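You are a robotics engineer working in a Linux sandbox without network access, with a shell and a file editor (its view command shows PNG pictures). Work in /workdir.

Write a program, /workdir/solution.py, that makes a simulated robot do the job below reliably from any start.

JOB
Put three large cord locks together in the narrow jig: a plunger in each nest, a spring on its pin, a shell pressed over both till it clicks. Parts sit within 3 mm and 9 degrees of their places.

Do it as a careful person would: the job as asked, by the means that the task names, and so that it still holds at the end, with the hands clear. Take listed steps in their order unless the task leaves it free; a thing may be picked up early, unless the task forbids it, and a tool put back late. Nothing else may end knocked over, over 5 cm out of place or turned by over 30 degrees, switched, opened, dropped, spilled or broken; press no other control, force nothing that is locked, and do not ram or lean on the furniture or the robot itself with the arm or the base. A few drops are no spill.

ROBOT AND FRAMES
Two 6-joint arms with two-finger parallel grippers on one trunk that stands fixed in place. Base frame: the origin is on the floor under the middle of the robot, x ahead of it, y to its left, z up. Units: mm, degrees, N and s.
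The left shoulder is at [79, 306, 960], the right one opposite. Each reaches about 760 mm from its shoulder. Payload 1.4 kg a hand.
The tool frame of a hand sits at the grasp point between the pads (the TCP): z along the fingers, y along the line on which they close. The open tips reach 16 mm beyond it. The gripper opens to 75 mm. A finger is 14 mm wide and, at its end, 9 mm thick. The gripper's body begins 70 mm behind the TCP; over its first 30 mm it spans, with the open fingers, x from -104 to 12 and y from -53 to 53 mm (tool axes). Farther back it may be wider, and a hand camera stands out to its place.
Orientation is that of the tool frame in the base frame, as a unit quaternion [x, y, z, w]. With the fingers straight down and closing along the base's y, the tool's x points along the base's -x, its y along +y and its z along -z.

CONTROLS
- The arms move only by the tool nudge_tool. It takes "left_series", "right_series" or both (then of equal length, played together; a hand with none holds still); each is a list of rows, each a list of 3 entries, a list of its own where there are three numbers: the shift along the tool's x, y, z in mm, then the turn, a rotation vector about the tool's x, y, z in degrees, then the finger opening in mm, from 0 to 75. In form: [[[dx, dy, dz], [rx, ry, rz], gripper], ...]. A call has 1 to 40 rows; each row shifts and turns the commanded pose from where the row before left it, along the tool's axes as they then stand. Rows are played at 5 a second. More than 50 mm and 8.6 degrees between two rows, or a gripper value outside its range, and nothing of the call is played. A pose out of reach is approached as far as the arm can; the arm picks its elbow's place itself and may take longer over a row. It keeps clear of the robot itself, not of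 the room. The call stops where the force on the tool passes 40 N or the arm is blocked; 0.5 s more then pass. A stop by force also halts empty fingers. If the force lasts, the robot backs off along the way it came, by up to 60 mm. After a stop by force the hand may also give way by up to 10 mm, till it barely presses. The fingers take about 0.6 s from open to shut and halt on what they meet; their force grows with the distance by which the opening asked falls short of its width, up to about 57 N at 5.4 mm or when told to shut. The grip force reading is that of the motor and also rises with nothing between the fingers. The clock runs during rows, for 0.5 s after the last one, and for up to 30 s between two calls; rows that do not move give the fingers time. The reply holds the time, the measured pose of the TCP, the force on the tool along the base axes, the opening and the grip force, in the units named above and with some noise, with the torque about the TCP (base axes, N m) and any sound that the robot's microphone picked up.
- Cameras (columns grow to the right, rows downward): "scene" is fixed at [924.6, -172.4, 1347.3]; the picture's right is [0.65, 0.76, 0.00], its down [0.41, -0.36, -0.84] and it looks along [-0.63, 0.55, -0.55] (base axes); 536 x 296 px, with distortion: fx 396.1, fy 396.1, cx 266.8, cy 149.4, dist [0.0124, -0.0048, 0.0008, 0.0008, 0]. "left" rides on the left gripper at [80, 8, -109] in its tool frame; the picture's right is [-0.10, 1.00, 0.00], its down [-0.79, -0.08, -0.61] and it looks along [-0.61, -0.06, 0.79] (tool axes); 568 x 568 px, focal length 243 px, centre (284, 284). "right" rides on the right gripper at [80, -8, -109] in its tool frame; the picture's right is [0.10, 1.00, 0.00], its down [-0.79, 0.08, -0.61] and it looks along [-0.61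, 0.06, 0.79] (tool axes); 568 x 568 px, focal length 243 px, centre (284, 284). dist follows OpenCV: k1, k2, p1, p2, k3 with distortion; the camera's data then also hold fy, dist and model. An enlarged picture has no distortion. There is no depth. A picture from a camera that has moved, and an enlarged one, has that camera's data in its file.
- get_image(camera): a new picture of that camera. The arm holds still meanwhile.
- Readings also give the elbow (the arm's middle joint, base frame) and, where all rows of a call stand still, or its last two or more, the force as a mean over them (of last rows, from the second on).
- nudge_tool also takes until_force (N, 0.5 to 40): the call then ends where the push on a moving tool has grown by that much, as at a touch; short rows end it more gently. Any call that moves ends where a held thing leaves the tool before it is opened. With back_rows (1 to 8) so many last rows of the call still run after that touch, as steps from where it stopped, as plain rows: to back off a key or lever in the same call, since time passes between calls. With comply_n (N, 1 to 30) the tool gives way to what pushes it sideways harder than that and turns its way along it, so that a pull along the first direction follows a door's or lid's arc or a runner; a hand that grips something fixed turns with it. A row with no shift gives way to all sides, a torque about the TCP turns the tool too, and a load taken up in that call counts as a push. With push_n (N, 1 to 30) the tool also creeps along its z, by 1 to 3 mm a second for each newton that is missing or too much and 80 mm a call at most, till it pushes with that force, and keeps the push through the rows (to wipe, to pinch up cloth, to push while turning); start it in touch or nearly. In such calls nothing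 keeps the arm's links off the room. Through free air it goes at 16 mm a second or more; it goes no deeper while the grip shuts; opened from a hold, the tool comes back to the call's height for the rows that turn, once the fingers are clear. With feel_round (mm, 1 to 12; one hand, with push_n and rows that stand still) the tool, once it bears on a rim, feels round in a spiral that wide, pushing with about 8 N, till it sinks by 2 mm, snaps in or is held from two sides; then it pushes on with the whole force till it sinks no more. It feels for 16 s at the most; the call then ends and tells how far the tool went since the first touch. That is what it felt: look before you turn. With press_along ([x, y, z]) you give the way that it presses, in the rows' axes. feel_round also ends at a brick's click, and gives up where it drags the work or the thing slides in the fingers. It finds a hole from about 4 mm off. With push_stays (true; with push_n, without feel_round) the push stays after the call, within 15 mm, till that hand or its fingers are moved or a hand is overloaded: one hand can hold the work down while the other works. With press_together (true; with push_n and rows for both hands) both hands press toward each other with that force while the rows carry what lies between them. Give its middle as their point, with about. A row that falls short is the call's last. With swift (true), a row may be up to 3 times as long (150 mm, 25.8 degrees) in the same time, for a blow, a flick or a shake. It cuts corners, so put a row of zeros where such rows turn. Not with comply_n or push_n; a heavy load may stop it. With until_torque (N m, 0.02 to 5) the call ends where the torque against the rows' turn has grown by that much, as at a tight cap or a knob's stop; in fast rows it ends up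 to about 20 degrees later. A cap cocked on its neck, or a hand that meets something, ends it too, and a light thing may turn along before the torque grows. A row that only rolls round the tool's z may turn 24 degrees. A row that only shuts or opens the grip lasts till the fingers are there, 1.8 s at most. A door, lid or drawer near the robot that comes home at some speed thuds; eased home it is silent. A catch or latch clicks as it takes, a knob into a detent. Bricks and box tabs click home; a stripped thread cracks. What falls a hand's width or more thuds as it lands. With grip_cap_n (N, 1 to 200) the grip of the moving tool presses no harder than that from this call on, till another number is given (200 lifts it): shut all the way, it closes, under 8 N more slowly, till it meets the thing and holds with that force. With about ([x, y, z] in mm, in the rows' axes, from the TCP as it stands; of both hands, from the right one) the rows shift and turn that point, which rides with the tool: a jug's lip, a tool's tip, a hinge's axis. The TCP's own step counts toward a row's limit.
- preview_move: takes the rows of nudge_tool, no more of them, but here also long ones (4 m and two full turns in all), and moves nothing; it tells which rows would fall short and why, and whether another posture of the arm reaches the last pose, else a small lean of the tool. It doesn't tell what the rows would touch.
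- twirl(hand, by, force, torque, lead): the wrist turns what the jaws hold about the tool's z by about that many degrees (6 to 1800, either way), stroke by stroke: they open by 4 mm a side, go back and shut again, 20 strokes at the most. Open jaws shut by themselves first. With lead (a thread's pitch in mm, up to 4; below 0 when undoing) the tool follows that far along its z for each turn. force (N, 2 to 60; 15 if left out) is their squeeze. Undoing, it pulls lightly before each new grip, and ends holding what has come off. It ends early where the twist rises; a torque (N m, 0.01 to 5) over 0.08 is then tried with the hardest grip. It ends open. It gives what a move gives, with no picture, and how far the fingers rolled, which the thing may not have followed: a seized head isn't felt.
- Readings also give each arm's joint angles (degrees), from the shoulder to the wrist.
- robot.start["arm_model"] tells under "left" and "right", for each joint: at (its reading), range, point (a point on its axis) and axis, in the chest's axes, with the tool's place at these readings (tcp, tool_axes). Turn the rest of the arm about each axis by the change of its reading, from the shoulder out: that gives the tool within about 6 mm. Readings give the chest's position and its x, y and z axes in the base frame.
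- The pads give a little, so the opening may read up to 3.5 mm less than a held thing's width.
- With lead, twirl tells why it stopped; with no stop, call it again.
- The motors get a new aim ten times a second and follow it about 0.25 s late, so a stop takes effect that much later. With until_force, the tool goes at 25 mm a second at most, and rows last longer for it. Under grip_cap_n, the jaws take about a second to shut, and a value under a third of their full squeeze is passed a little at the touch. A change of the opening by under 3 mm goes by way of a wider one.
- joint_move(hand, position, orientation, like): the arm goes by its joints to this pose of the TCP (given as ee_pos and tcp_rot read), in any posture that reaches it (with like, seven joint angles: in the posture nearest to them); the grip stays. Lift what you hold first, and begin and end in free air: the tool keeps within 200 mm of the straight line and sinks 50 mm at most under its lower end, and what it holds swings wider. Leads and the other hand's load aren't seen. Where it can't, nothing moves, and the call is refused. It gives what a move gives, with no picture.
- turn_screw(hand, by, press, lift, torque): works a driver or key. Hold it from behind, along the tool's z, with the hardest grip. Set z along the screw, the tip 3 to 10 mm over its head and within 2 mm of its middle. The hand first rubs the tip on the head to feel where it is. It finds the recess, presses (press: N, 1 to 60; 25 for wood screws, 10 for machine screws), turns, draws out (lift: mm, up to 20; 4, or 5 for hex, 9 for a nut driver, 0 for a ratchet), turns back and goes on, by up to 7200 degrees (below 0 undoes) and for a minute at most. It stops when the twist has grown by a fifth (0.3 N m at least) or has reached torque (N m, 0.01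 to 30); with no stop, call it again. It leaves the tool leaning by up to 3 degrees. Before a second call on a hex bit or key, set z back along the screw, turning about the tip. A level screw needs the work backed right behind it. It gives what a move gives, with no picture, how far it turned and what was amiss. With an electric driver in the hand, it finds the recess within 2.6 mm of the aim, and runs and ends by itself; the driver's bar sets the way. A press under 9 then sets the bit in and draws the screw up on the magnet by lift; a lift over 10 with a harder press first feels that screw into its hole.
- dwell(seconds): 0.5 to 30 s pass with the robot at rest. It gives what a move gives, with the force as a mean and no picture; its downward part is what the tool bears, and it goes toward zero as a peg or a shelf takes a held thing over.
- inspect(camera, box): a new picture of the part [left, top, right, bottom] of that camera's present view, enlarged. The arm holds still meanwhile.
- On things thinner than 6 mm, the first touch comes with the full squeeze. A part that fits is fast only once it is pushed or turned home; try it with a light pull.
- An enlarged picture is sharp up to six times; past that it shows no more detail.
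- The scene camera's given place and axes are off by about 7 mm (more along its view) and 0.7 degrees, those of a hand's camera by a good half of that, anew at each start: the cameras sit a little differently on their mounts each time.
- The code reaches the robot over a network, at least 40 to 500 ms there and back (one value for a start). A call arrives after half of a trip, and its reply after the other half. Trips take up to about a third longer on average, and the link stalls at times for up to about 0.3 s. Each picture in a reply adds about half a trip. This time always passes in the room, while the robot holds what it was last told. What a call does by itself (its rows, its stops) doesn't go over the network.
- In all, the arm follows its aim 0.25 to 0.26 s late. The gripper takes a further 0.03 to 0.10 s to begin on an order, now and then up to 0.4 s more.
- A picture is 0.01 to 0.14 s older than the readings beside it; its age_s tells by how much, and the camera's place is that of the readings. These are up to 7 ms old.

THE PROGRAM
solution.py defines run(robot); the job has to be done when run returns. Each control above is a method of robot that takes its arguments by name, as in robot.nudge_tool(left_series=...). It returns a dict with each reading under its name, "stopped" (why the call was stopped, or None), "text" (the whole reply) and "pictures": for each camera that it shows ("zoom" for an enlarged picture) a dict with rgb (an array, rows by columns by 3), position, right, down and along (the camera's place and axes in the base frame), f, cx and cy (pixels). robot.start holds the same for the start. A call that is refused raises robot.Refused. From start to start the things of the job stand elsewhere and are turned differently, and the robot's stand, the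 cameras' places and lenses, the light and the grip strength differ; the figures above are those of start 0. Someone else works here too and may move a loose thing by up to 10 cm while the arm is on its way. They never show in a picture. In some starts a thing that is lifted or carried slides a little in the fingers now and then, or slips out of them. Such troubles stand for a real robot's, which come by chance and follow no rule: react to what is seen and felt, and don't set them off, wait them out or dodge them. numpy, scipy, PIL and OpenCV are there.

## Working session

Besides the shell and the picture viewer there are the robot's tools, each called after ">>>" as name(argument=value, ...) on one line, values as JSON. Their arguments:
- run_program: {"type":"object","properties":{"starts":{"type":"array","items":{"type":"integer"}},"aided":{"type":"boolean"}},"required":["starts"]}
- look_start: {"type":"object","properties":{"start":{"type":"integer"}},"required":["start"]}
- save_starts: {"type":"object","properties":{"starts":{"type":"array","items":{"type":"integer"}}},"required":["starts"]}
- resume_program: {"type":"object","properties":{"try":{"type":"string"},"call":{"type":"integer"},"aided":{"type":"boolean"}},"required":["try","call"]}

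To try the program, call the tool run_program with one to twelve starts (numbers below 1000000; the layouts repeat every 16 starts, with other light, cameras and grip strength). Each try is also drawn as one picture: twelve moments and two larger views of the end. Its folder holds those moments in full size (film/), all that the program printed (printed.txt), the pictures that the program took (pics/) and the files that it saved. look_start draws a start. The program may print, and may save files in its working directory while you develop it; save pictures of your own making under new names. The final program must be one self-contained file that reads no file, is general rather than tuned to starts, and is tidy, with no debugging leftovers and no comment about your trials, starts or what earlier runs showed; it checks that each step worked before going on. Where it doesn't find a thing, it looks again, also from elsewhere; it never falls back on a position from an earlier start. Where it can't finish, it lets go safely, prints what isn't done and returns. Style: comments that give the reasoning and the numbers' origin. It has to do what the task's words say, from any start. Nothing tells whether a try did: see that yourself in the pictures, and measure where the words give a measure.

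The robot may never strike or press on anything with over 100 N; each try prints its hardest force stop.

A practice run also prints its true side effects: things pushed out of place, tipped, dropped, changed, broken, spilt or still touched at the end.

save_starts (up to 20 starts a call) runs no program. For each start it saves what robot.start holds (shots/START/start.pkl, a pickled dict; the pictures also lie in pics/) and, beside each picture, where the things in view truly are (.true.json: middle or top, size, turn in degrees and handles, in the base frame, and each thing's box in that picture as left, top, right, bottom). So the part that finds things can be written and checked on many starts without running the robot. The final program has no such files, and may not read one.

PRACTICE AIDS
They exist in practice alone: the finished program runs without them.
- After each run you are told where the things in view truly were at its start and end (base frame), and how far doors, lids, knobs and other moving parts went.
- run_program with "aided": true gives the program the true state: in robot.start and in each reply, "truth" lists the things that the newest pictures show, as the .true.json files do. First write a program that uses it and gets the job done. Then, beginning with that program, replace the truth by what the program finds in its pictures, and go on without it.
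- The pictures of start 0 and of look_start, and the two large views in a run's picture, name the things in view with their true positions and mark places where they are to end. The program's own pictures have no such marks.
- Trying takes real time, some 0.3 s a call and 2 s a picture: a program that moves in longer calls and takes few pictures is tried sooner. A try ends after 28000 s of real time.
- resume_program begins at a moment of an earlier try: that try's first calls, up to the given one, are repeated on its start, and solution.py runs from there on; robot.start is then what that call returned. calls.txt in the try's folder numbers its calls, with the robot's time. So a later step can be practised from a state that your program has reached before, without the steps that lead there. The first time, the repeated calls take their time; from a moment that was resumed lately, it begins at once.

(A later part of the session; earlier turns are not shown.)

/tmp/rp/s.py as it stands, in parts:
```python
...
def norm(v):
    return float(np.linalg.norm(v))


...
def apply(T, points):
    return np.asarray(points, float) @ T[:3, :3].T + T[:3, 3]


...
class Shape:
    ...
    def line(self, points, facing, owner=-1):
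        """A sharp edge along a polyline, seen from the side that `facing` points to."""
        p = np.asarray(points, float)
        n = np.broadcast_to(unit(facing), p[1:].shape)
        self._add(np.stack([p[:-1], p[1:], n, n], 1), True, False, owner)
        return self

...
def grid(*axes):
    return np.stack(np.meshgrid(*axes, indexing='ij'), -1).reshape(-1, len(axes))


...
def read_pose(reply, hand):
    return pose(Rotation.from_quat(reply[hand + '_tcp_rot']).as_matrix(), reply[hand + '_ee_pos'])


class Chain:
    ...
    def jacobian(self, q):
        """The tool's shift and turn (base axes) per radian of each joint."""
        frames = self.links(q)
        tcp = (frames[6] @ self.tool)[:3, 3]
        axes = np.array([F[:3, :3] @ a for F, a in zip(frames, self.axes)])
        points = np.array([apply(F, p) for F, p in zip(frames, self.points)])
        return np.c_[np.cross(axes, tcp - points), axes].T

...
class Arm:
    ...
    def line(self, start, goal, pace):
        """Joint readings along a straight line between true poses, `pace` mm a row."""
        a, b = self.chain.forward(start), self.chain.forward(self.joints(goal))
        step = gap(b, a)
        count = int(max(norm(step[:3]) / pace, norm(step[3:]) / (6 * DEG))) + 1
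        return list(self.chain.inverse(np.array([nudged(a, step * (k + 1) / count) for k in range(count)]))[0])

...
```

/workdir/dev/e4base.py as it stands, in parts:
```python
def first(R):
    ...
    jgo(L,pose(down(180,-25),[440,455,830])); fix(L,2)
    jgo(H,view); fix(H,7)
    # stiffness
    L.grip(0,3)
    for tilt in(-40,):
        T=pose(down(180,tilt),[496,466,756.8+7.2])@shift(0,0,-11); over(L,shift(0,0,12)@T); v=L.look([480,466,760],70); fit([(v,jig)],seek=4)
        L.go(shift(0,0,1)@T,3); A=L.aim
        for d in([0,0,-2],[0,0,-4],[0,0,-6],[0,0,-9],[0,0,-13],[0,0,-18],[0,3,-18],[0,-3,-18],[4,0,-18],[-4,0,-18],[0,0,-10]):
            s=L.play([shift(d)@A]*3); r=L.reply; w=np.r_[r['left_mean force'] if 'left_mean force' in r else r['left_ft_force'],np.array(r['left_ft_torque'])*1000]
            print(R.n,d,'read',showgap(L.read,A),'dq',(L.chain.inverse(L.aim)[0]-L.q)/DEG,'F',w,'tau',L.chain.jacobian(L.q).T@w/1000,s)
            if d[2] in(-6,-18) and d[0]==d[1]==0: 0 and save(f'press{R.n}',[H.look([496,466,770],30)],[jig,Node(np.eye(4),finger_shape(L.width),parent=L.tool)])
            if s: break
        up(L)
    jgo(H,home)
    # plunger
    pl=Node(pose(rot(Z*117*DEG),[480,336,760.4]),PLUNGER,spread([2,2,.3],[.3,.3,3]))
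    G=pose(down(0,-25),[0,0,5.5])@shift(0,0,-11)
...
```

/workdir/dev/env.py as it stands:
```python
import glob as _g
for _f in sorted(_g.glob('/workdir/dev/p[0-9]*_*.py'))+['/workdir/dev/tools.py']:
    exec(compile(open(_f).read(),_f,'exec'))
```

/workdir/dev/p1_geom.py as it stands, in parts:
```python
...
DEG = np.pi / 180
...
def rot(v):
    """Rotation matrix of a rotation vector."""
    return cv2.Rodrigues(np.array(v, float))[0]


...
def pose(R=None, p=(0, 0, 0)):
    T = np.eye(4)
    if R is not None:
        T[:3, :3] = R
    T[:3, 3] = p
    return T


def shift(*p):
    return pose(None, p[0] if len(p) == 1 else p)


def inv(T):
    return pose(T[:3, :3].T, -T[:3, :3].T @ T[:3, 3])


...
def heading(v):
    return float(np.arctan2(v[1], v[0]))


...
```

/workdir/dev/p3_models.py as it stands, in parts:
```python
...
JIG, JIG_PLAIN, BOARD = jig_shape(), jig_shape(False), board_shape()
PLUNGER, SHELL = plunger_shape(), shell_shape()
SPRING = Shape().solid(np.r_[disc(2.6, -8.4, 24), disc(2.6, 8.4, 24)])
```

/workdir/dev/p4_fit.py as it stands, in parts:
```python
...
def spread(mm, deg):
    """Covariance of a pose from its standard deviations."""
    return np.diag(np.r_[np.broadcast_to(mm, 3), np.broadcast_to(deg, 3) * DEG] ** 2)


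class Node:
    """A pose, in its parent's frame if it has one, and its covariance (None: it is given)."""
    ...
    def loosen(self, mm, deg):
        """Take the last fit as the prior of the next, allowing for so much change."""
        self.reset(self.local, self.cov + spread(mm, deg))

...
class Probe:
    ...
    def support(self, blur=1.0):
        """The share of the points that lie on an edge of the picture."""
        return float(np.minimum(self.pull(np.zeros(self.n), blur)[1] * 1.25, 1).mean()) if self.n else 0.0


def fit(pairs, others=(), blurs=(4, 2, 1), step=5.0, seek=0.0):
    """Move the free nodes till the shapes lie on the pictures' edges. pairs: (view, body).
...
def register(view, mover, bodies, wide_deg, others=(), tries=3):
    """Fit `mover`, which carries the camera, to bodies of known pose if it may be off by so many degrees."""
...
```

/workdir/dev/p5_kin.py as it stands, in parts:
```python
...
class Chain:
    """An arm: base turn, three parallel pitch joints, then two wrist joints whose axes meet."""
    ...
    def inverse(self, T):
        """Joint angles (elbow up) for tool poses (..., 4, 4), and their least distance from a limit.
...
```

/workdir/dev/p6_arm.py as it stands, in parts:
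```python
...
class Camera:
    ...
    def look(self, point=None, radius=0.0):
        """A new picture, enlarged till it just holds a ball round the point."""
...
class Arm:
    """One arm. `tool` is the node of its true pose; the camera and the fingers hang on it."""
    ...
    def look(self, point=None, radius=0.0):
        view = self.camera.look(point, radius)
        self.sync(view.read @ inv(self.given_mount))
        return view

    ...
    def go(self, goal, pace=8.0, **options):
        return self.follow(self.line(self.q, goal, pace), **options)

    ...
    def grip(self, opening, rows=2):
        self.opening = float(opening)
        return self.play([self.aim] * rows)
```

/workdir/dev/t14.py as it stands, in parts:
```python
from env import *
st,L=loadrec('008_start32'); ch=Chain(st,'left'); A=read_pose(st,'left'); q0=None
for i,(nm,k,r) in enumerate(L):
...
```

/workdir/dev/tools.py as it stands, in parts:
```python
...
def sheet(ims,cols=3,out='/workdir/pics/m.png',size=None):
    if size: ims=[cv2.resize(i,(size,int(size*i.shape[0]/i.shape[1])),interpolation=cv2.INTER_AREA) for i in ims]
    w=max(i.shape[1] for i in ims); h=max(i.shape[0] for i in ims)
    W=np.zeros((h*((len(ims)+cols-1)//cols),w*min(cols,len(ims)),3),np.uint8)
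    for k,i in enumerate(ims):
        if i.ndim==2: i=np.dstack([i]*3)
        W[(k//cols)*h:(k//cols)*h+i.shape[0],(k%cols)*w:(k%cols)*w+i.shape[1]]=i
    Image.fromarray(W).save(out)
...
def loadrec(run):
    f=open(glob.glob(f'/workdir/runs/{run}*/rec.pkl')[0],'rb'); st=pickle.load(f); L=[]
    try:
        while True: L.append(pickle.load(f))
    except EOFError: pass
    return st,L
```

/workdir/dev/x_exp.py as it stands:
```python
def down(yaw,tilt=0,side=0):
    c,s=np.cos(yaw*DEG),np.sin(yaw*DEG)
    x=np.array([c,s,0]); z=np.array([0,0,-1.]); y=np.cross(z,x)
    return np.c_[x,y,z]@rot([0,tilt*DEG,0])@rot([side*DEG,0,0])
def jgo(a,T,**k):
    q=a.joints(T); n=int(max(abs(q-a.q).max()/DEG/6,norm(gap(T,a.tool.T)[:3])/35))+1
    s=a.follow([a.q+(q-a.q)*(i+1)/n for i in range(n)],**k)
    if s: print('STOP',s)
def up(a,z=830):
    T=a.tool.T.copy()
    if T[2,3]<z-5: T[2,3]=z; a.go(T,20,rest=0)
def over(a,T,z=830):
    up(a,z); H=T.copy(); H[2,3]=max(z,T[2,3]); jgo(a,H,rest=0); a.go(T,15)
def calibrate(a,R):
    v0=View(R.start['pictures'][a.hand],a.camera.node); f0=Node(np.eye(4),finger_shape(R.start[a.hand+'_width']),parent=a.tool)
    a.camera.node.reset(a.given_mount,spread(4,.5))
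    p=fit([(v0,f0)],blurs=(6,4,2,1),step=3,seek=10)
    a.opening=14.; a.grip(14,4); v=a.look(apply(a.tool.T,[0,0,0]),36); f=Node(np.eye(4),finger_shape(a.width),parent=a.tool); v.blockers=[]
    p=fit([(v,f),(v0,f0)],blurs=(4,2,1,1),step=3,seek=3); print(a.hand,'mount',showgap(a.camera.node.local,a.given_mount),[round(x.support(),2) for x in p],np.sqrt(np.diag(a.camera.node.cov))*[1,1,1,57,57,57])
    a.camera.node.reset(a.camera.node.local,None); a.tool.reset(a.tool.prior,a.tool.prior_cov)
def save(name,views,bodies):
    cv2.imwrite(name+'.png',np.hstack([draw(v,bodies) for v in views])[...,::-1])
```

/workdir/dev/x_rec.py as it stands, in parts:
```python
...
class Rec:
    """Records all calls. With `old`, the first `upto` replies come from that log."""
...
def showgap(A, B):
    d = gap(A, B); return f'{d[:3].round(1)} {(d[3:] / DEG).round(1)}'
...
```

>>> resume_program(try="007_start0", call=70)

```text
start 0: the program crashed; ended at 76 s after 0 calls; force stops 1, the hardest at 49 N; side effects: none; picture: runs/009_start0/film.png
truly, at the start (base frame, mm): large lock plunger middle [222.0, 362.0, 752.0], turned -124.0 degrees; large lock plunger middle [480.0, 336.0, 761.0], turned -63.0 degrees; large lock plunger middle [681.0, 369.0, 752.0], turned 119.0 degrees; large lock shell middle [612.0, 408.0, 754.0], turned -77.0 degrees; large lock shell middle [380.0, 417.0, 754.0], turned 70.0 degrees; large lock shell middle [412.0, 207.0, 754.0], turned 105.0 degrees; lock parts board middle [462.0, 328.0, 756.0], turned 0.0 degrees; leaflet middle [455.0, 608.0, 873.0], turned -2.0 degrees; buckle socket half middle [113.0, 328.0, 746.0], turned 2.0 degrees; buckle prong half middle [115.0, 234.0, 746.0], turned -8.0 degrees
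truly, at the end (base frame, mm): large lock plunger middle [222.0, 362.0, 752.0], turned -124.0 degrees; large lock plunger middle [527.0, 448.0, 764.0], turned -2.0 degrees; large lock spring middle [453.0, 229.0, 748.0], turned 167.0 degrees; large lock plunger middle [681.0, 369.0, 752.0], turned 119.0 degrees; large lock spring middle [431.0, 408.0, 748.0], turned 160.0 degrees; large lock shell middle [612.0, 408.0, 754.0], turned -77.0 degrees; large lock shell middle [380.0, 417.0, 754.0], turned 70.0 degrees; large lock shell middle [412.0, 207.0, 754.0], turned 105.0 degrees; leaflet middle [455.0, 608.0, 873.0], turned -2.0 degrees; lock parts board middle [462.0, 328.0, 756.0], turned 0.0 degrees; buckle prong half middle [115.0, 234.0, 746.0], turned -8.0 degrees; buckle socket half middle [113.0, 328.0, 746.0], turned 2.0 degrees; first sideboard drawer middle [935.0, 522.0, 914.0], slid to 0.0 (shut 0.0, open 300.0)
truly, parts that move: first sideboard drawer slides from 0 (shut) to 300 (open) mm: 0 at the start, 0 to 0 on the way, 0 at the end
left mount [-5.6 -0.7  0.3] [ 0.1 -0.   0. ] [0.81, 0.95] [0.32 0.24 0.34 0.07 0.15 0.12]
right mount [-2.2  2.7  6. ] [-0.  -0.   0.1] [0.76, 0.95] [0.31 0.23 0.32 0.06 0.15 0.12]
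6 left fix 0.95 [-3.6  3.   4.4] [ 1.3 -1.2  1.2]
helper [59.98 60.21 46.13 27.95 84.23 -5.6 ] [370.69 262.38 880.81]
8 left fix 0.95 [-0.2 -2.6 -2.5] [-0.5  0.1  0. ]
10 right fix 0.9 [-3.7 -4.2 -3.4] [-0.9  0.5 -0.7]
16 [0, 0, -2] read [-0.9 -2.4  2.2] [-0.3  0.4 -0.5] dq [-0.13  0.76  0.19 -1.48  0.35  0.28] F [ -8.54  -2.84  14.23  60.   100.   -20.  ] tau [-0.14 -4.51 -0.35  0.49 -0.34  0.1 ] None
17 [0, 0, -4] read [-1.1 -2.4  1.7] [-0.5  0.2 -0.4] dq [-0.05  1.04  0.05 -1.51  0.48  0.05] F [ -7.99  -2.18  17.77  80.   130.   -10.  ] tau [-0.35 -6.19 -1.63 -0.04 -0.34  0.07] None
18 [0, 0, -6] read [-1.3 -2.3  1. ] [-0.6  0.1 -0.3] dq [ 0.03  1.28 -0.04 -1.59  0.63 -0.05] F [-10.38  -2.03  21.18 110.   130.   -20.  ] tau [-0.79 -7.3  -1.74  0.03 -0.29  0.04] None
replay diverged at 19: nudge_tool ['left_series'] None vs inspect ['camera', 'box'] right
```

```bash
cd /workdir/dev
cat > e6.py <<'E'
def run(robot,old=None):
    R=Rec(robot,old); L,H=Arm(R,'left'),Arm(R,'right')
    jig=Node(shift(462,466,740),JIG); board=Node(shift(462,328,740),BOARD)
    for a in(L,H): calibrate(a,R); a.camera.blockers=[L.body,H.body]
    def fix(a,deg,P=[462,400,750],r=150):
        v=a.look(P,r); s=register(v,a.tool,[jig,board],deg); print(R.n,a.hand,'fix',round(s,2),showgap(a.tool.T,a.tool.prior)); return v
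    jgo(L,pose(down(180,-10),[440,380,890])); fix(L,7)
    sp=Node(shift(453,229,748.4),SPRING); P=sp.T[:3,3]
    jgo(H,pose(down(-140,-35),[360,100,870])); fix(H,7,[460,330,750])
    G=pose(down(160,-25),[0,0,5.4])@shift(0,0,-13)
    L.opening=17.; over(L,shift(0,0,30)@sp.T@G)
    fix(L,1,[460,290,750],110)
    for h in(12,0,None):
        v=L.look(P,25); w=H.look(P,25); save(f'sp{R.n}',[v,w],[sp,board])
        if h is not None: L.go(shift(0,0,h)@sp.T@G,6)
    L.grip(3.5,4); print(R.n,'width',L.width,L.reply['left_grip_force'])
    held=Node(inv(L.tool.T)@sp.T,SPRING,parent=L.tool)
    v=L.look(P,20); w=H.look(P,25); save(f'sp{R.n}',[v,w],[held])
    up(L); v=L.look(held.T[:3,3],20); w=H.look(held.T[:3,3],25); save(f'sp{R.n}',[v,w],[held])
    for g in (2,0):
        L.grip(g,4); print(R.n,'width',L.width,L.reply['left_grip_force']); v=L.look(held.T[:3,3],20); save(f'sp{R.n}',[v],[held])
    goal=jig.T@shift(68.5,0,50)
    T=pose(down(190,-25)); T[:3,3]=goal[:3,3]-T[:3,:3]@held.local[:3,3]
    Rh=down(-112,-46); cam=np.array([462,466,770])+380*np.array([np.cos(-112*DEG)*.94,np.sin(-112*DEG)*.94,.34])
    view=pose(Rh,cam-Rh@H.given_mount[:3,3])
    over(L,T); jgo(H,view); fix(H,2)
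    v=L.look(goal[:3,3]-8*Z,28); w=H.look(goal[:3,3]-8*Z,28); p=fit([(x,jig) for x in(v,w)],seek=5); save(f'sp{R.n}',[v,w],[jig,held])
    # drop it on the table from low, to see how it stands or lies
    T=shift(453,229,748.4+1)@G; up(L); jgo(H,pose(down(-140,-35),[360,100,870])); over(L,T); L.grip(15); up(L,790)
    v=L.look(P,25); w=H.look(P,25); save(f'sp{R.n}',[v,w],[sp])
    R.inspect(camera='scene',box=[220,195,309,244])
    # the shell: grasp it and show its mouth to the helper
    sh=Node(pose(rot(Z*105*DEG),[412,207,754]),SHELL,spread([2,2,.3],[8,2,3]))
    up(L); jgo(H,pose(down(-160,-35),[300,30,870]))
    G=pose(down(0,-25),[0,0,4])@shift(0,0,-11)
    L.opening=24.; over(L,shift(0,0,30)@sh.T@G)
    for h in(10,0,None):
        v=L.look(sh.T[:3,3],32); w=H.look(sh.T[:3,3],32); p=fit([(v,sh),(w,sh)],seek=5); print(R.n,'shell',[round(x.support(),2) for x in p],showgap(sh.T,sh.prior)); save(f'sh{R.n}',[v,w],[sh]); sh.loosen(.05,.1)
        U=pose(rot(Z*heading(sh.T[:3,0])),sh.T[:3,3])
        if h is not None: L.go(shift(0,0,h)@U@G,6)
    held=Node(inv(L.tool.T)@U,SHELL,spread(1.5,3),parent=L.tool)
    L.grip(9.5,3); print('width',L.width,L.reply['left_grip_force'])
    L.grip(0,3); print('width',L.width,L.reply['left_grip_force'])
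    up(L,860); v=L.look(held.T[:3,3],30); w=H.look(held.T[:3,3],32); p=fit([(v,held),(w,held)],seek=4); print('held',[round(x.support(),2) for x in p],showgap(held.local,held.prior)); save(f'sh{R.n}',[v,w],[held])
    jgo(L,pose(down(40,0)@rot([0,0,0]),[400,220,1000]) if 0 else shift(0,0,120)@L.tool.T)
    for t in(-30,-60):
        T=L.tool.T.copy(); T[:3,:3]=down(105,-25+t)
        if L.chain.inverse(T)[1]>0:
            jgo(L,T); w=H.look(held.T[:3,3],32); v=L.look(held.T[:3,3],30); save(f'sh{R.n}',[v,w],[held])
E
cat p1_geom.py p2_shape.py p3_models.py p4_fit.py p5_kin.py p6_arm.py x_rec.py x_exp.py e6.py > ../solution.py; python -m py_compile ../solution.py
python - <<'E'
exec(open('/workdir/dev/env.py').read()); exec(open('/workdir/dev/x_exp.py').read())
st,_=loadrec('007'); 
for h,T in (('right',pose(down(-140,-35),[360,100,870])),('right',pose(down(-160,-35),[300,30,870])),('left',pose(down(105,-25),[412,207,770])),('left',pose(down(160,-25),[453,229,770]))):
    q,r=Chain(st,h).inverse(T); print(q/DEG,r/DEG)
E
```

```text
[54.88 33.18 91.01 21.73 98.46 12.27] 66.26765193724476
[ 59.25  17.73 113.09  20.71 111.27  33.79] 61.906925768083184
[ 10.47  30.55 117.26  20.84  67.57 -62.26] 55.74247949458818
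[  9.43  31.87 116.61   6.88  85.56  -9.59] 58.39013184748487
```

>>> run_program(starts=[0])

```text
start 0: the program ran to its end; ended at 72 s after 68 calls; force stops 0; side effects: big shell2 is still touched; picture: runs/010_start0/film.png
truly, at the start (base frame, mm): large lock plunger middle [222.0, 362.0, 752.0], turned -124.0 degrees; large lock plunger middle [480.0, 336.0, 761.0], turned -63.0 degrees; large lock plunger middle [681.0, 369.0, 752.0], turned 119.0 degrees; large lock shell middle [612.0, 408.0, 754.0], turned -77.0 degrees; large lock shell middle [380.0, 417.0, 754.0], turned 70.0 degrees; large lock shell middle [412.0, 207.0, 754.0], turned 105.0 degrees; lock parts board middle [462.0, 328.0, 756.0], turned 0.0 degrees; leaflet middle [455.0, 608.0, 873.0], turned -2.0 degrees; buckle socket half middle [113.0, 328.0, 746.0], turned 2.0 degrees; buckle prong half middle [115.0, 234.0, 746.0], turned -8.0 degrees
truly, at the end (base frame, mm): large lock plunger middle [222.0, 362.0, 752.0], turned -124.0 degrees; large lock plunger middle [480.0, 336.0, 761.0], turned -63.0 degrees; large lock plunger middle [681.0, 369.0, 752.0], turned 119.0 degrees; large lock shell middle [612.0, 408.0, 754.0], turned -77.0 degrees; large lock shell middle [380.0, 417.0, 754.0], turned 70.0 degrees; large lock shell middle [416.0, 194.0, 974.0], turned 106.0 degrees; lock parts board middle [462.0, 328.0, 756.0], turned 0.0 degrees; buckle prong half middle [115.0, 234.0, 746.0], turned -8.0 degrees; buckle socket half middle [113.0, 328.0, 746.0], turned 2.0 degrees; leaflet middle [455.0, 608.0, 873.0], turned -2.0 degrees
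truly, parts that move: first sideboard drawer slides from 0 (shut) to 300 (open) mm: 0 at the start, 0 to 0 on the way, 0 at the end
left mount [-5.6 -0.7  0.3] [ 0.1 -0.   0. ] [0.81, 0.95] [0.32 0.24 0.34 0.07 0.15 0.12]
right mount [-2.1  2.7  6. ] [-0.  -0.   0.1] [0.76, 0.95] [0.31 0.23 0.32 0.06 0.15 0.12]
6 left fix 0.95 [-3.6  3.2  4.4] [ 1.3 -1.2  1.2]
8 right fix 0.94 [-4.5 -4.3  1.4] [-0.1  0.3 -0.9]
11 left fix 0.96 [-3.9 -3.1  1.3] [ 0.3 -0.3  0. ]
20 width 4.1 11.1
26 width 4.3 19.1
28 width 3.8 56.8
33 right fix 0.9 [-0.2 -0.2 -5.4] [-0.6  0.   0.2]
50 shell [0.99, 0.93] [-1.  -1.5  0. ] [ 6.1  1.6 -0.1]
53 shell [0.77, 0.9] [-0.3 -0.5  0.1] [ 0.1  0.  -0.1]
56 shell [0.84, 0.96] [ 0.  -0.1  0. ] [ 0.   0.1 -0. ]
width 11.9 22.0
width 11.4 57.0
held [0.96, 0.76] [-0.2  0.1  0.3] [ 0.4  6.  -0.4]
```

```bash
cd /workdir; ls runs/010_start0; python -c "
from PIL import Image
import glob,re
fs=sorted(glob.glob('runs/010_start0/sp*.png'),key=lambda f:int(re.findall(r'sp(\d+)',f)[0]))
print(fs)"; python - <<'E'
exec(open('/workdir/dev/env.py').read())
st,L=loadrec('010')
pics=[(k+1,kw['camera'],list(r['pictures'].values())[0]) for k,(n,kw,r) in enumerate(L) if r.get('pictures')]
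print([(k,c) for k,c,p in pics])
d={k:p['rgb'] for k,c,p in pics}
sheet([d[k] for k in (12,13,18,19,21,22,24,25,34,35,41,42) if k in d],4,size=440)
E
```

```text
calls.txt
film
film.png
pics
printed.txt
rec.pkl
sh50.png
sh53.png
sh56.png
sh61.png
sh65.png
sh68.png
solution.py
sp13.png
sp16.png
sp19.png
sp22.png
sp25.png
sp27.png
sp29.png
sp35.png
sp43.png
['runs/010_start0/sp13.png', 'runs/010_start0/sp16.png', 'runs/010_start0/sp19.png', 'runs/010_start0/sp22.png', 'runs/010_start0/sp25.png', 'runs/010_start0/sp27.png', 'runs/010_start0/sp29.png', 'runs/010_start0/sp35.png', 'runs/010_start0/sp43.png']
[(2, 'left'), (4, 'right'), (6, 'left'), (8, 'right'), (11, 'left'), (12, 'left'), (13, 'right'), (15, 'left'), (16, 'right'), (18, 'left'), (19, 'right'), (21, 'left'), (22, 'right'), (24, 'left'), (25, 'right'), (27, 'left'), (29, 'left'), (33, 'right'), (34, 'left'), (35, 'right'), (42, 'left'), (43, 'right'), (44, 'scene'), (49, 'left'), (50, 'right'), (52, 'left'), (53, 'right'), (55, 'left'), (56, 'right'), (60, 'left'), (61, 'right'), (64, 'right'), (65, 'left'), (67, 'right'), (68, 'left')]
```

View /workdir/pics/m.png

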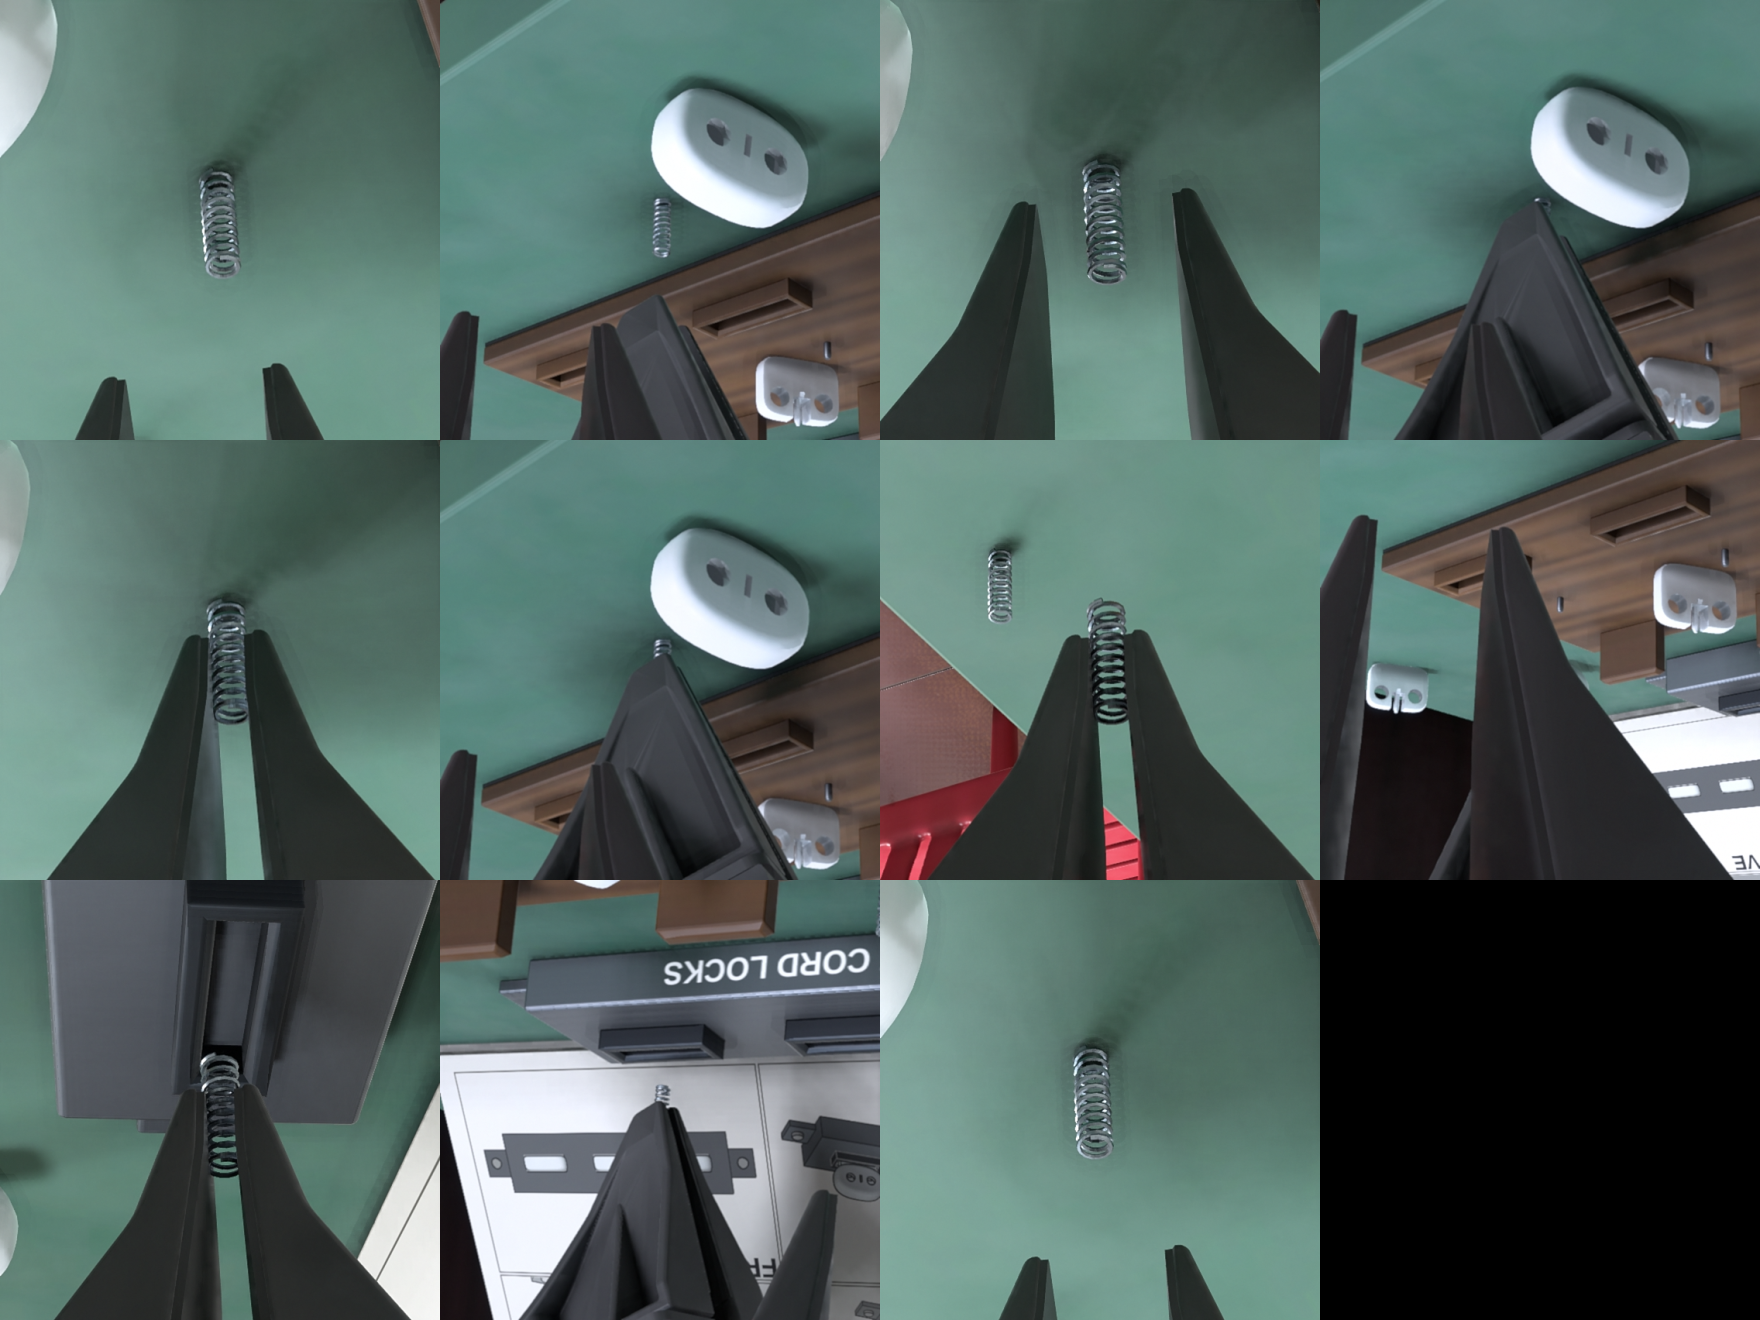

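```bash
cd /workdir; python - <<'E'
exec(open('/workdir/dev/env.py').read())
st,L=loadrec('010')
d={k+1:list(r['pictures'].values())[0]['rgb'] for k,(n,kw,r) in enumerate(L) if r.get('pictures')}
sheet([d[k] for k in (44,55,60,64,67,68) if k in d],3)
J=[(462,466,0),(586,145,-45),(551,180,-45),(551,39,-45),(621,39,-45),(657,74,-45),(586,3,-45),(566,-62,-90),(551,110,-45),(621,180,-45),(586,3,-45),(462,416,0),(616,88,-90),(462,416,0),(462,416,0),(586,3,-45)]
for k,(x,y,a) in enumerate(J):
    s=pickle.load(open(f'/workdir/shots/{k}/start.pkl','rb')); p=s['pictures']['scene']; T=inv(pose(rot(Z*a*DEG),[x,y,740]))
    c=apply(T,p['position']); print(k,np.round(p['position']),'in jig',c.round(),'px/mm',round(6*p['f']/norm(c),2),p['rgb'].shape,'L',apply(T,[60,300,740])[:2].round(),'R',apply(T,[60,-300,740])[:2].round())
E
```

```text
0 [ 925. -172. 1347.] in jig [ 463. -638.  607.] px/mm 2.39 (296, 536, 3) L [-402. -166.] R [-402. -766.]
1 [ 584. -565. 1464.] in jig [ 501. -504.  724.] px/mm 2.34 (296, 536, 3) L [-482. -262.] R [ -57. -687.]
2 [ 541. -690. 1333.] in jig [ 608. -623.  593.] px/mm 2.26 (296, 536, 3) L [-432. -262.] R [  -8. -687.]
3 [ 789. -698. 1342.] in jig [ 689. -352.  602.] px/mm 2.42 (296, 536, 3) L [-532. -163.] R [-107. -587.]
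4 [ 607. -536. 1524.] in jig [ 397. -417.  784.] px/mm 2.44 (296, 536, 3) L [-581. -212.] R [-157. -636.]
5 [ 703. -608. 1468.] in jig [ 515. -449.  728.] px/mm 2.38 (296, 536, 3) L [-582. -262.] R [-158. -687.]
6 [ 748. -567. 1506.] in jig [ 517. -289.  766.] px/mm 2.45 (296, 536, 3) L [-582. -162.] R [-158. -586.]
7 [ 269.  454. 1514.] in jig [-516. -297.  774.] px/mm 2.33 (296, 536, 3) L [-362. -506.] R [ 238. -506.]
8 [ 801. -406. 1553.] in jig [ 542. -188.  813.] px/mm 2.34 (296, 536, 3) L [-482. -213.] R [ -57. -637.]
9 [ 698. -702. 1370.] in jig [ 678. -570.  630.] px/mm 2.19 (296, 536, 3) L [-482. -312.] R [ -57. -736.]
10 [ 616. -745. 1397.] in jig [ 550. -507.  657.] px/mm 2.39 (296, 536, 3) L [-582. -162.] R [-158. -586.]
11 [-116. -169. 1338.] in jig [-578. -585.  598.] px/mm 2.34 (296, 536, 3) L [-402. -116.] R [-402. -716.]
12 [ 367. -613. 1389.] in jig [ 701. -249.  649.] px/mm 2.41 (296, 536, 3) L [-212. -556.] R [ 388. -556.]
13 [1228.  -82. 1376.] in jig [ 766. -498.  636.] px/mm 2.13 (296, 536, 3) L [-402. -116.] R [-402. -716.]
14 [1038.   16. 1414.] in jig [ 576. -400.  674.] px/mm 2.44 (296, 536, 3) L [-402. -116.] R [-402. -716.]
15 [ 635. -724. 1511.] in jig [ 549. -479.  771.] px/mm 2.24 (296, 536, 3) L [-582. -162.] R [-158. -586.]
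```

View /workdir/pics/m.png

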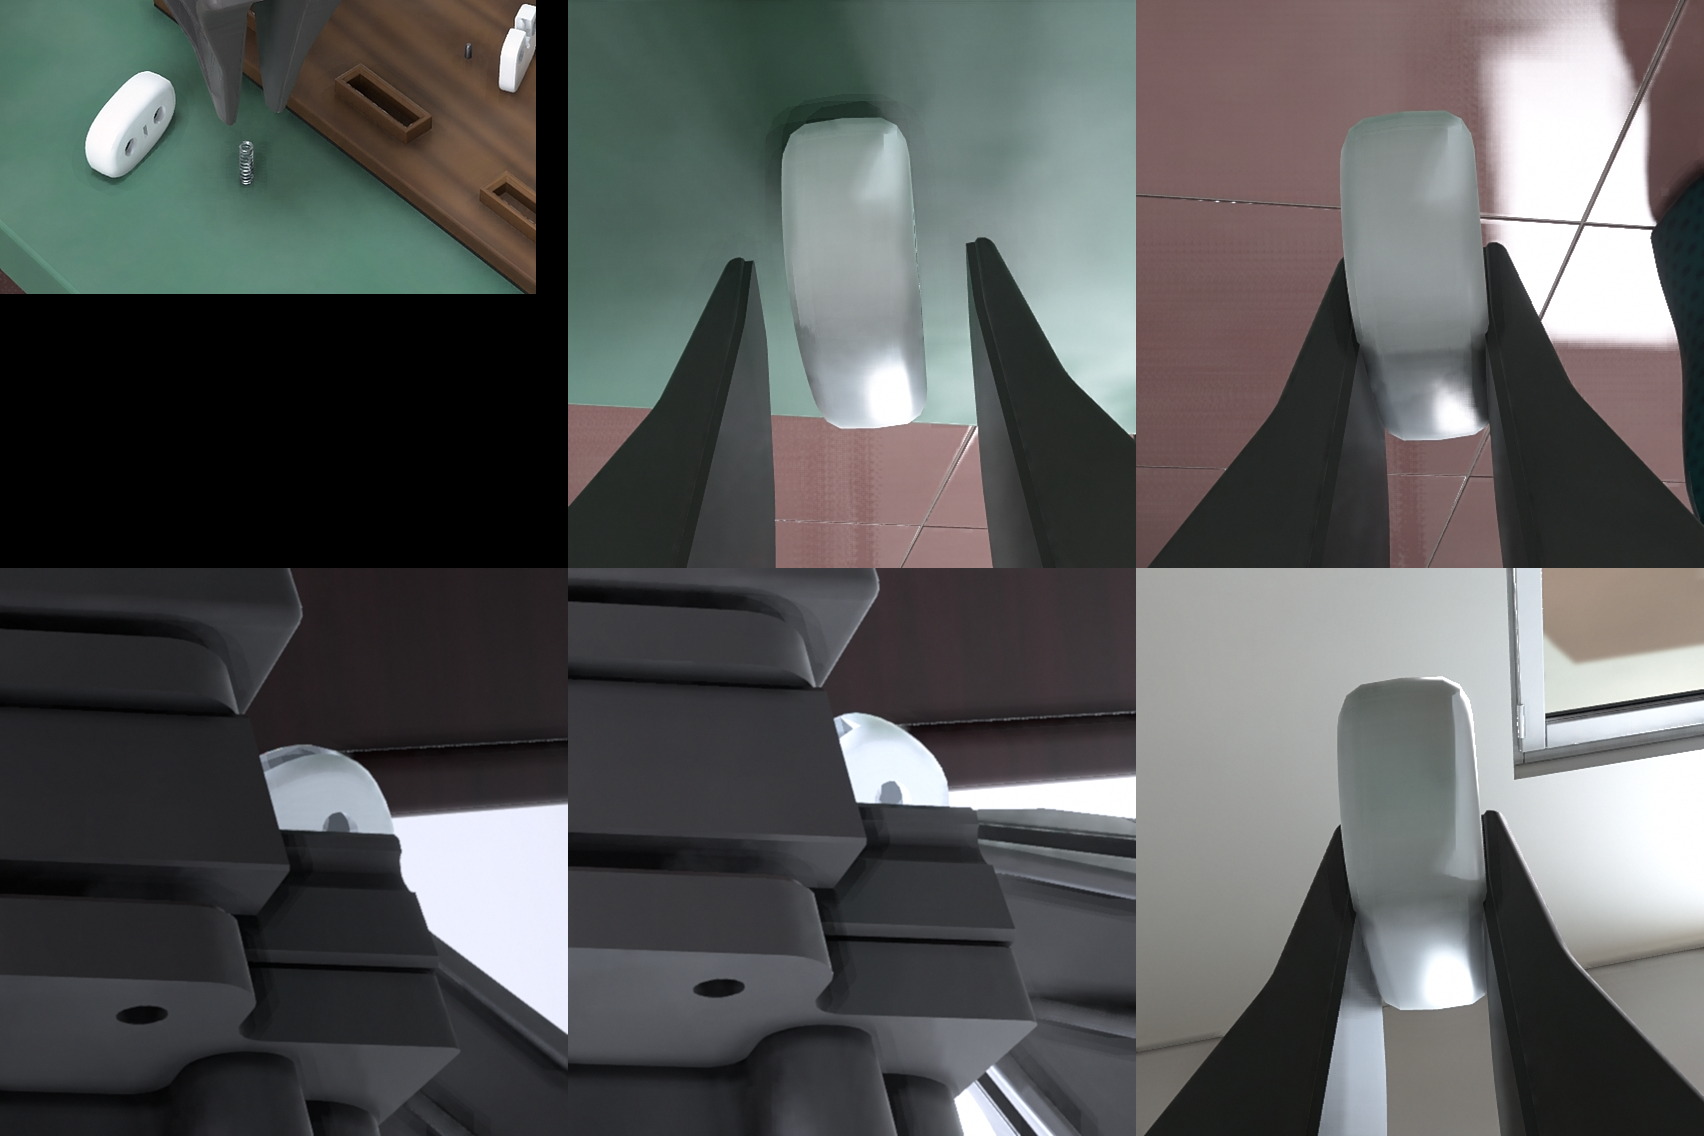

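```bash
cd /workdir; cat > dev/t20.py <<'E'
from env import *
import matplotlib; matplotlib.use('Agg'); import matplotlib.pyplot as plt
fig,ax=plt.subplots(2,3,figsize=(16,9))
for run,c in (('007','r'),('008_start0','g'),('008_start32','b'),('010','k')):
    st,L=loadrec(run); ch=Chain(st,'left'); A=read_pose(st,'left'); D=[];T=[]
    for nm,k,r in L:
        if 'left_series' in k:
            for a,b,_ in k['left_series']: A=A@pose(rot(np.array(b)*DEG),a)
            if r['stopped']: A=read_pose(r,'left'); continue
            q=ch.inverse(read_pose(r,'left'))[0]
            w=np.r_[r.get('left_mean force',r['left_ft_force']),np.array(r['left_ft_torque'])*1000]
            D.append((ch.inverse(A)[0]-q)/DEG); T.append(-ch.jacobian(q).T@w/1000)
    D,T=np.array(D),np.array(T)
    for j in range(6): ax.flat[j].plot(D[:,j],T[:,j],c+'.'); ax.flat[j].set_title(f'joint {j}'); ax.flat[j].grid(True)
plt.tight_layout(); plt.savefig('/workdir/pics/m.png',dpi=80)
E
cd dev; python t20.py
```

```text
Traceback (most recent call last):
  File "/workdir/dev/t20.py", line 2, in <module>
    import matplotlib; matplotlib.use('Agg'); import matplotlib.pyplot as plt
    ^^^^^^^^^^^^^^^^^
ModuleNotFoundError: No module named 'matplotlib'
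```

View /workdir/pics/m.png

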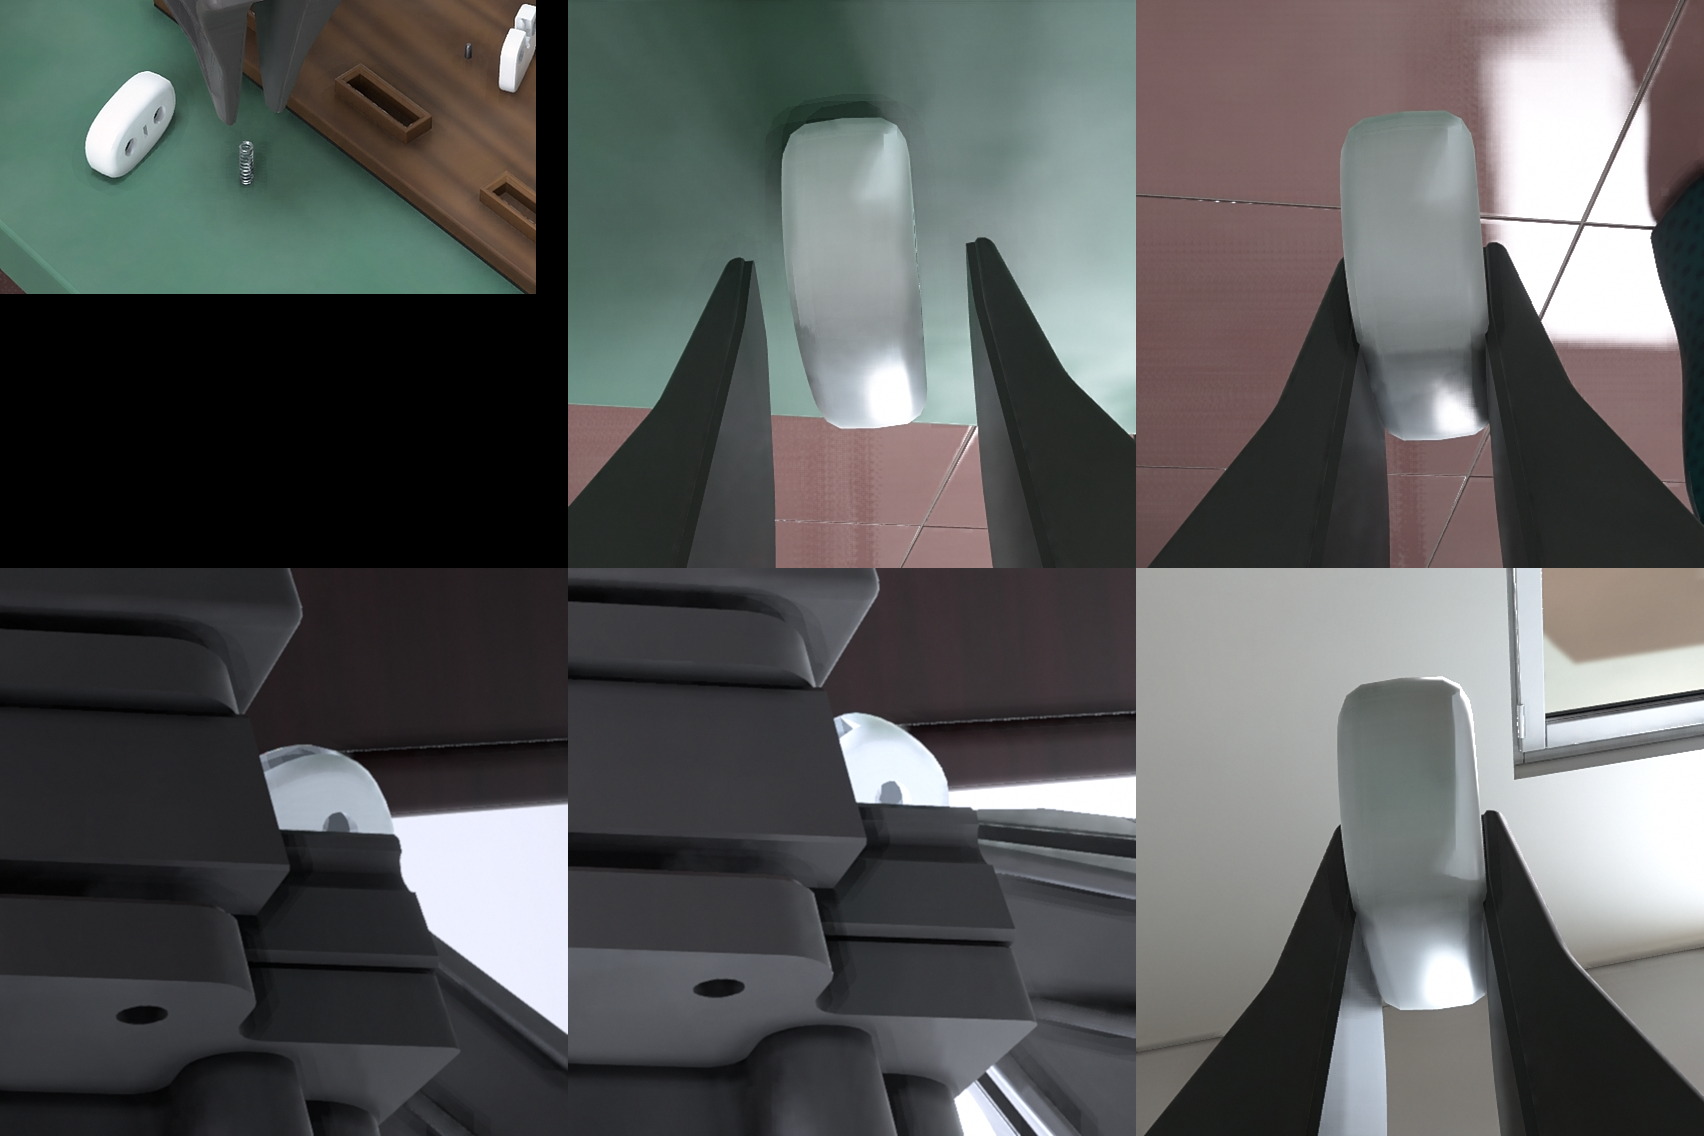

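```bash
cd /workdir/dev; cat >> tools.py <<'E'
def plot(series,title='',w=520,h=380,lines=False):
    im=np.full((h,w,3),255,np.uint8); xs=np.concatenate([s[0] for s in series]); ys=np.concatenate([s[1] for s in series])
    x0,x1,y0,y1=xs.min(),xs.max()+1e-9,ys.min(),ys.max()+1e-9
    P=lambda x,y:(int(45+(x-x0)/(x1-x0)*(w-60)),int(h-25-(y-y0)/(y1-y0)*(h-50)))
    def ticks(a,b):
        s=10**np.floor(np.log10((b-a)/4)); s*=[k for k in(1,2,5,10) if (b-a)/(s*k)<9][0]; return np.arange(np.ceil(a/s),b/s)*s
    for t in ticks(x0,x1): cv2.line(im,P(t,y0),P(t,y1),(220,220,220)); cv2.putText(im,f'{t:.3g}',(P(t,y0)[0]-10,h-8),0,.38,(0,0,0))
    for t in ticks(y0,y1): cv2.line(im,P(x0,t),P(x1,t),(220,220,220)); cv2.putText(im,f'{t:.3g}',(2,P(x0,t)[1]+4),0,.38,(0,0,0))
    for s,c in zip(series,[(220,0,0),(0,150,0),(0,0,220),(0,0,0),(200,0,200),(0,170,170)]*9):
        p=[P(x,y) for x,y in zip(*s)]
        for a in p: cv2.circle(im,a,2,c,-1)
        if lines: cv2.polylines(im,[np.array(p)],False,c)
    cv2.putText(im,title,(50,15),0,.5,(0,0,0)); return im
E
cat > t20.py <<'E'
from env import *
S=[]
for run in ('007','008_start0','008_start32','010'):
    st,L=loadrec(run); ch=Chain(st,'left'); A=read_pose(st,'left'); D=[];T=[]
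    for nm,k,r in L:
        if 'left_series' in k:
            for a,b,_ in k['left_series']: A=A@pose(rot(np.array(b)*DEG),a)
            if r['stopped']: A=read_pose(r,'left'); continue
            q=ch.inverse(read_pose(r,'left'))[0]
            w=np.r_[r.get('left_mean force',r['left_ft_force']),np.array(r['left_ft_torque'])*1000]
            D.append((ch.inverse(A)[0]-q)/DEG); T.append(-ch.jacobian(q).T@w/1000)
    S.append((np.array(D),np.array(T)))
sheet([plot([(D[:,j],T[:,j]) for D,T in S],f'joint {j}: torque vs lag') for j in range(6)])
E
python t20.py
```

```text
(no output)
```

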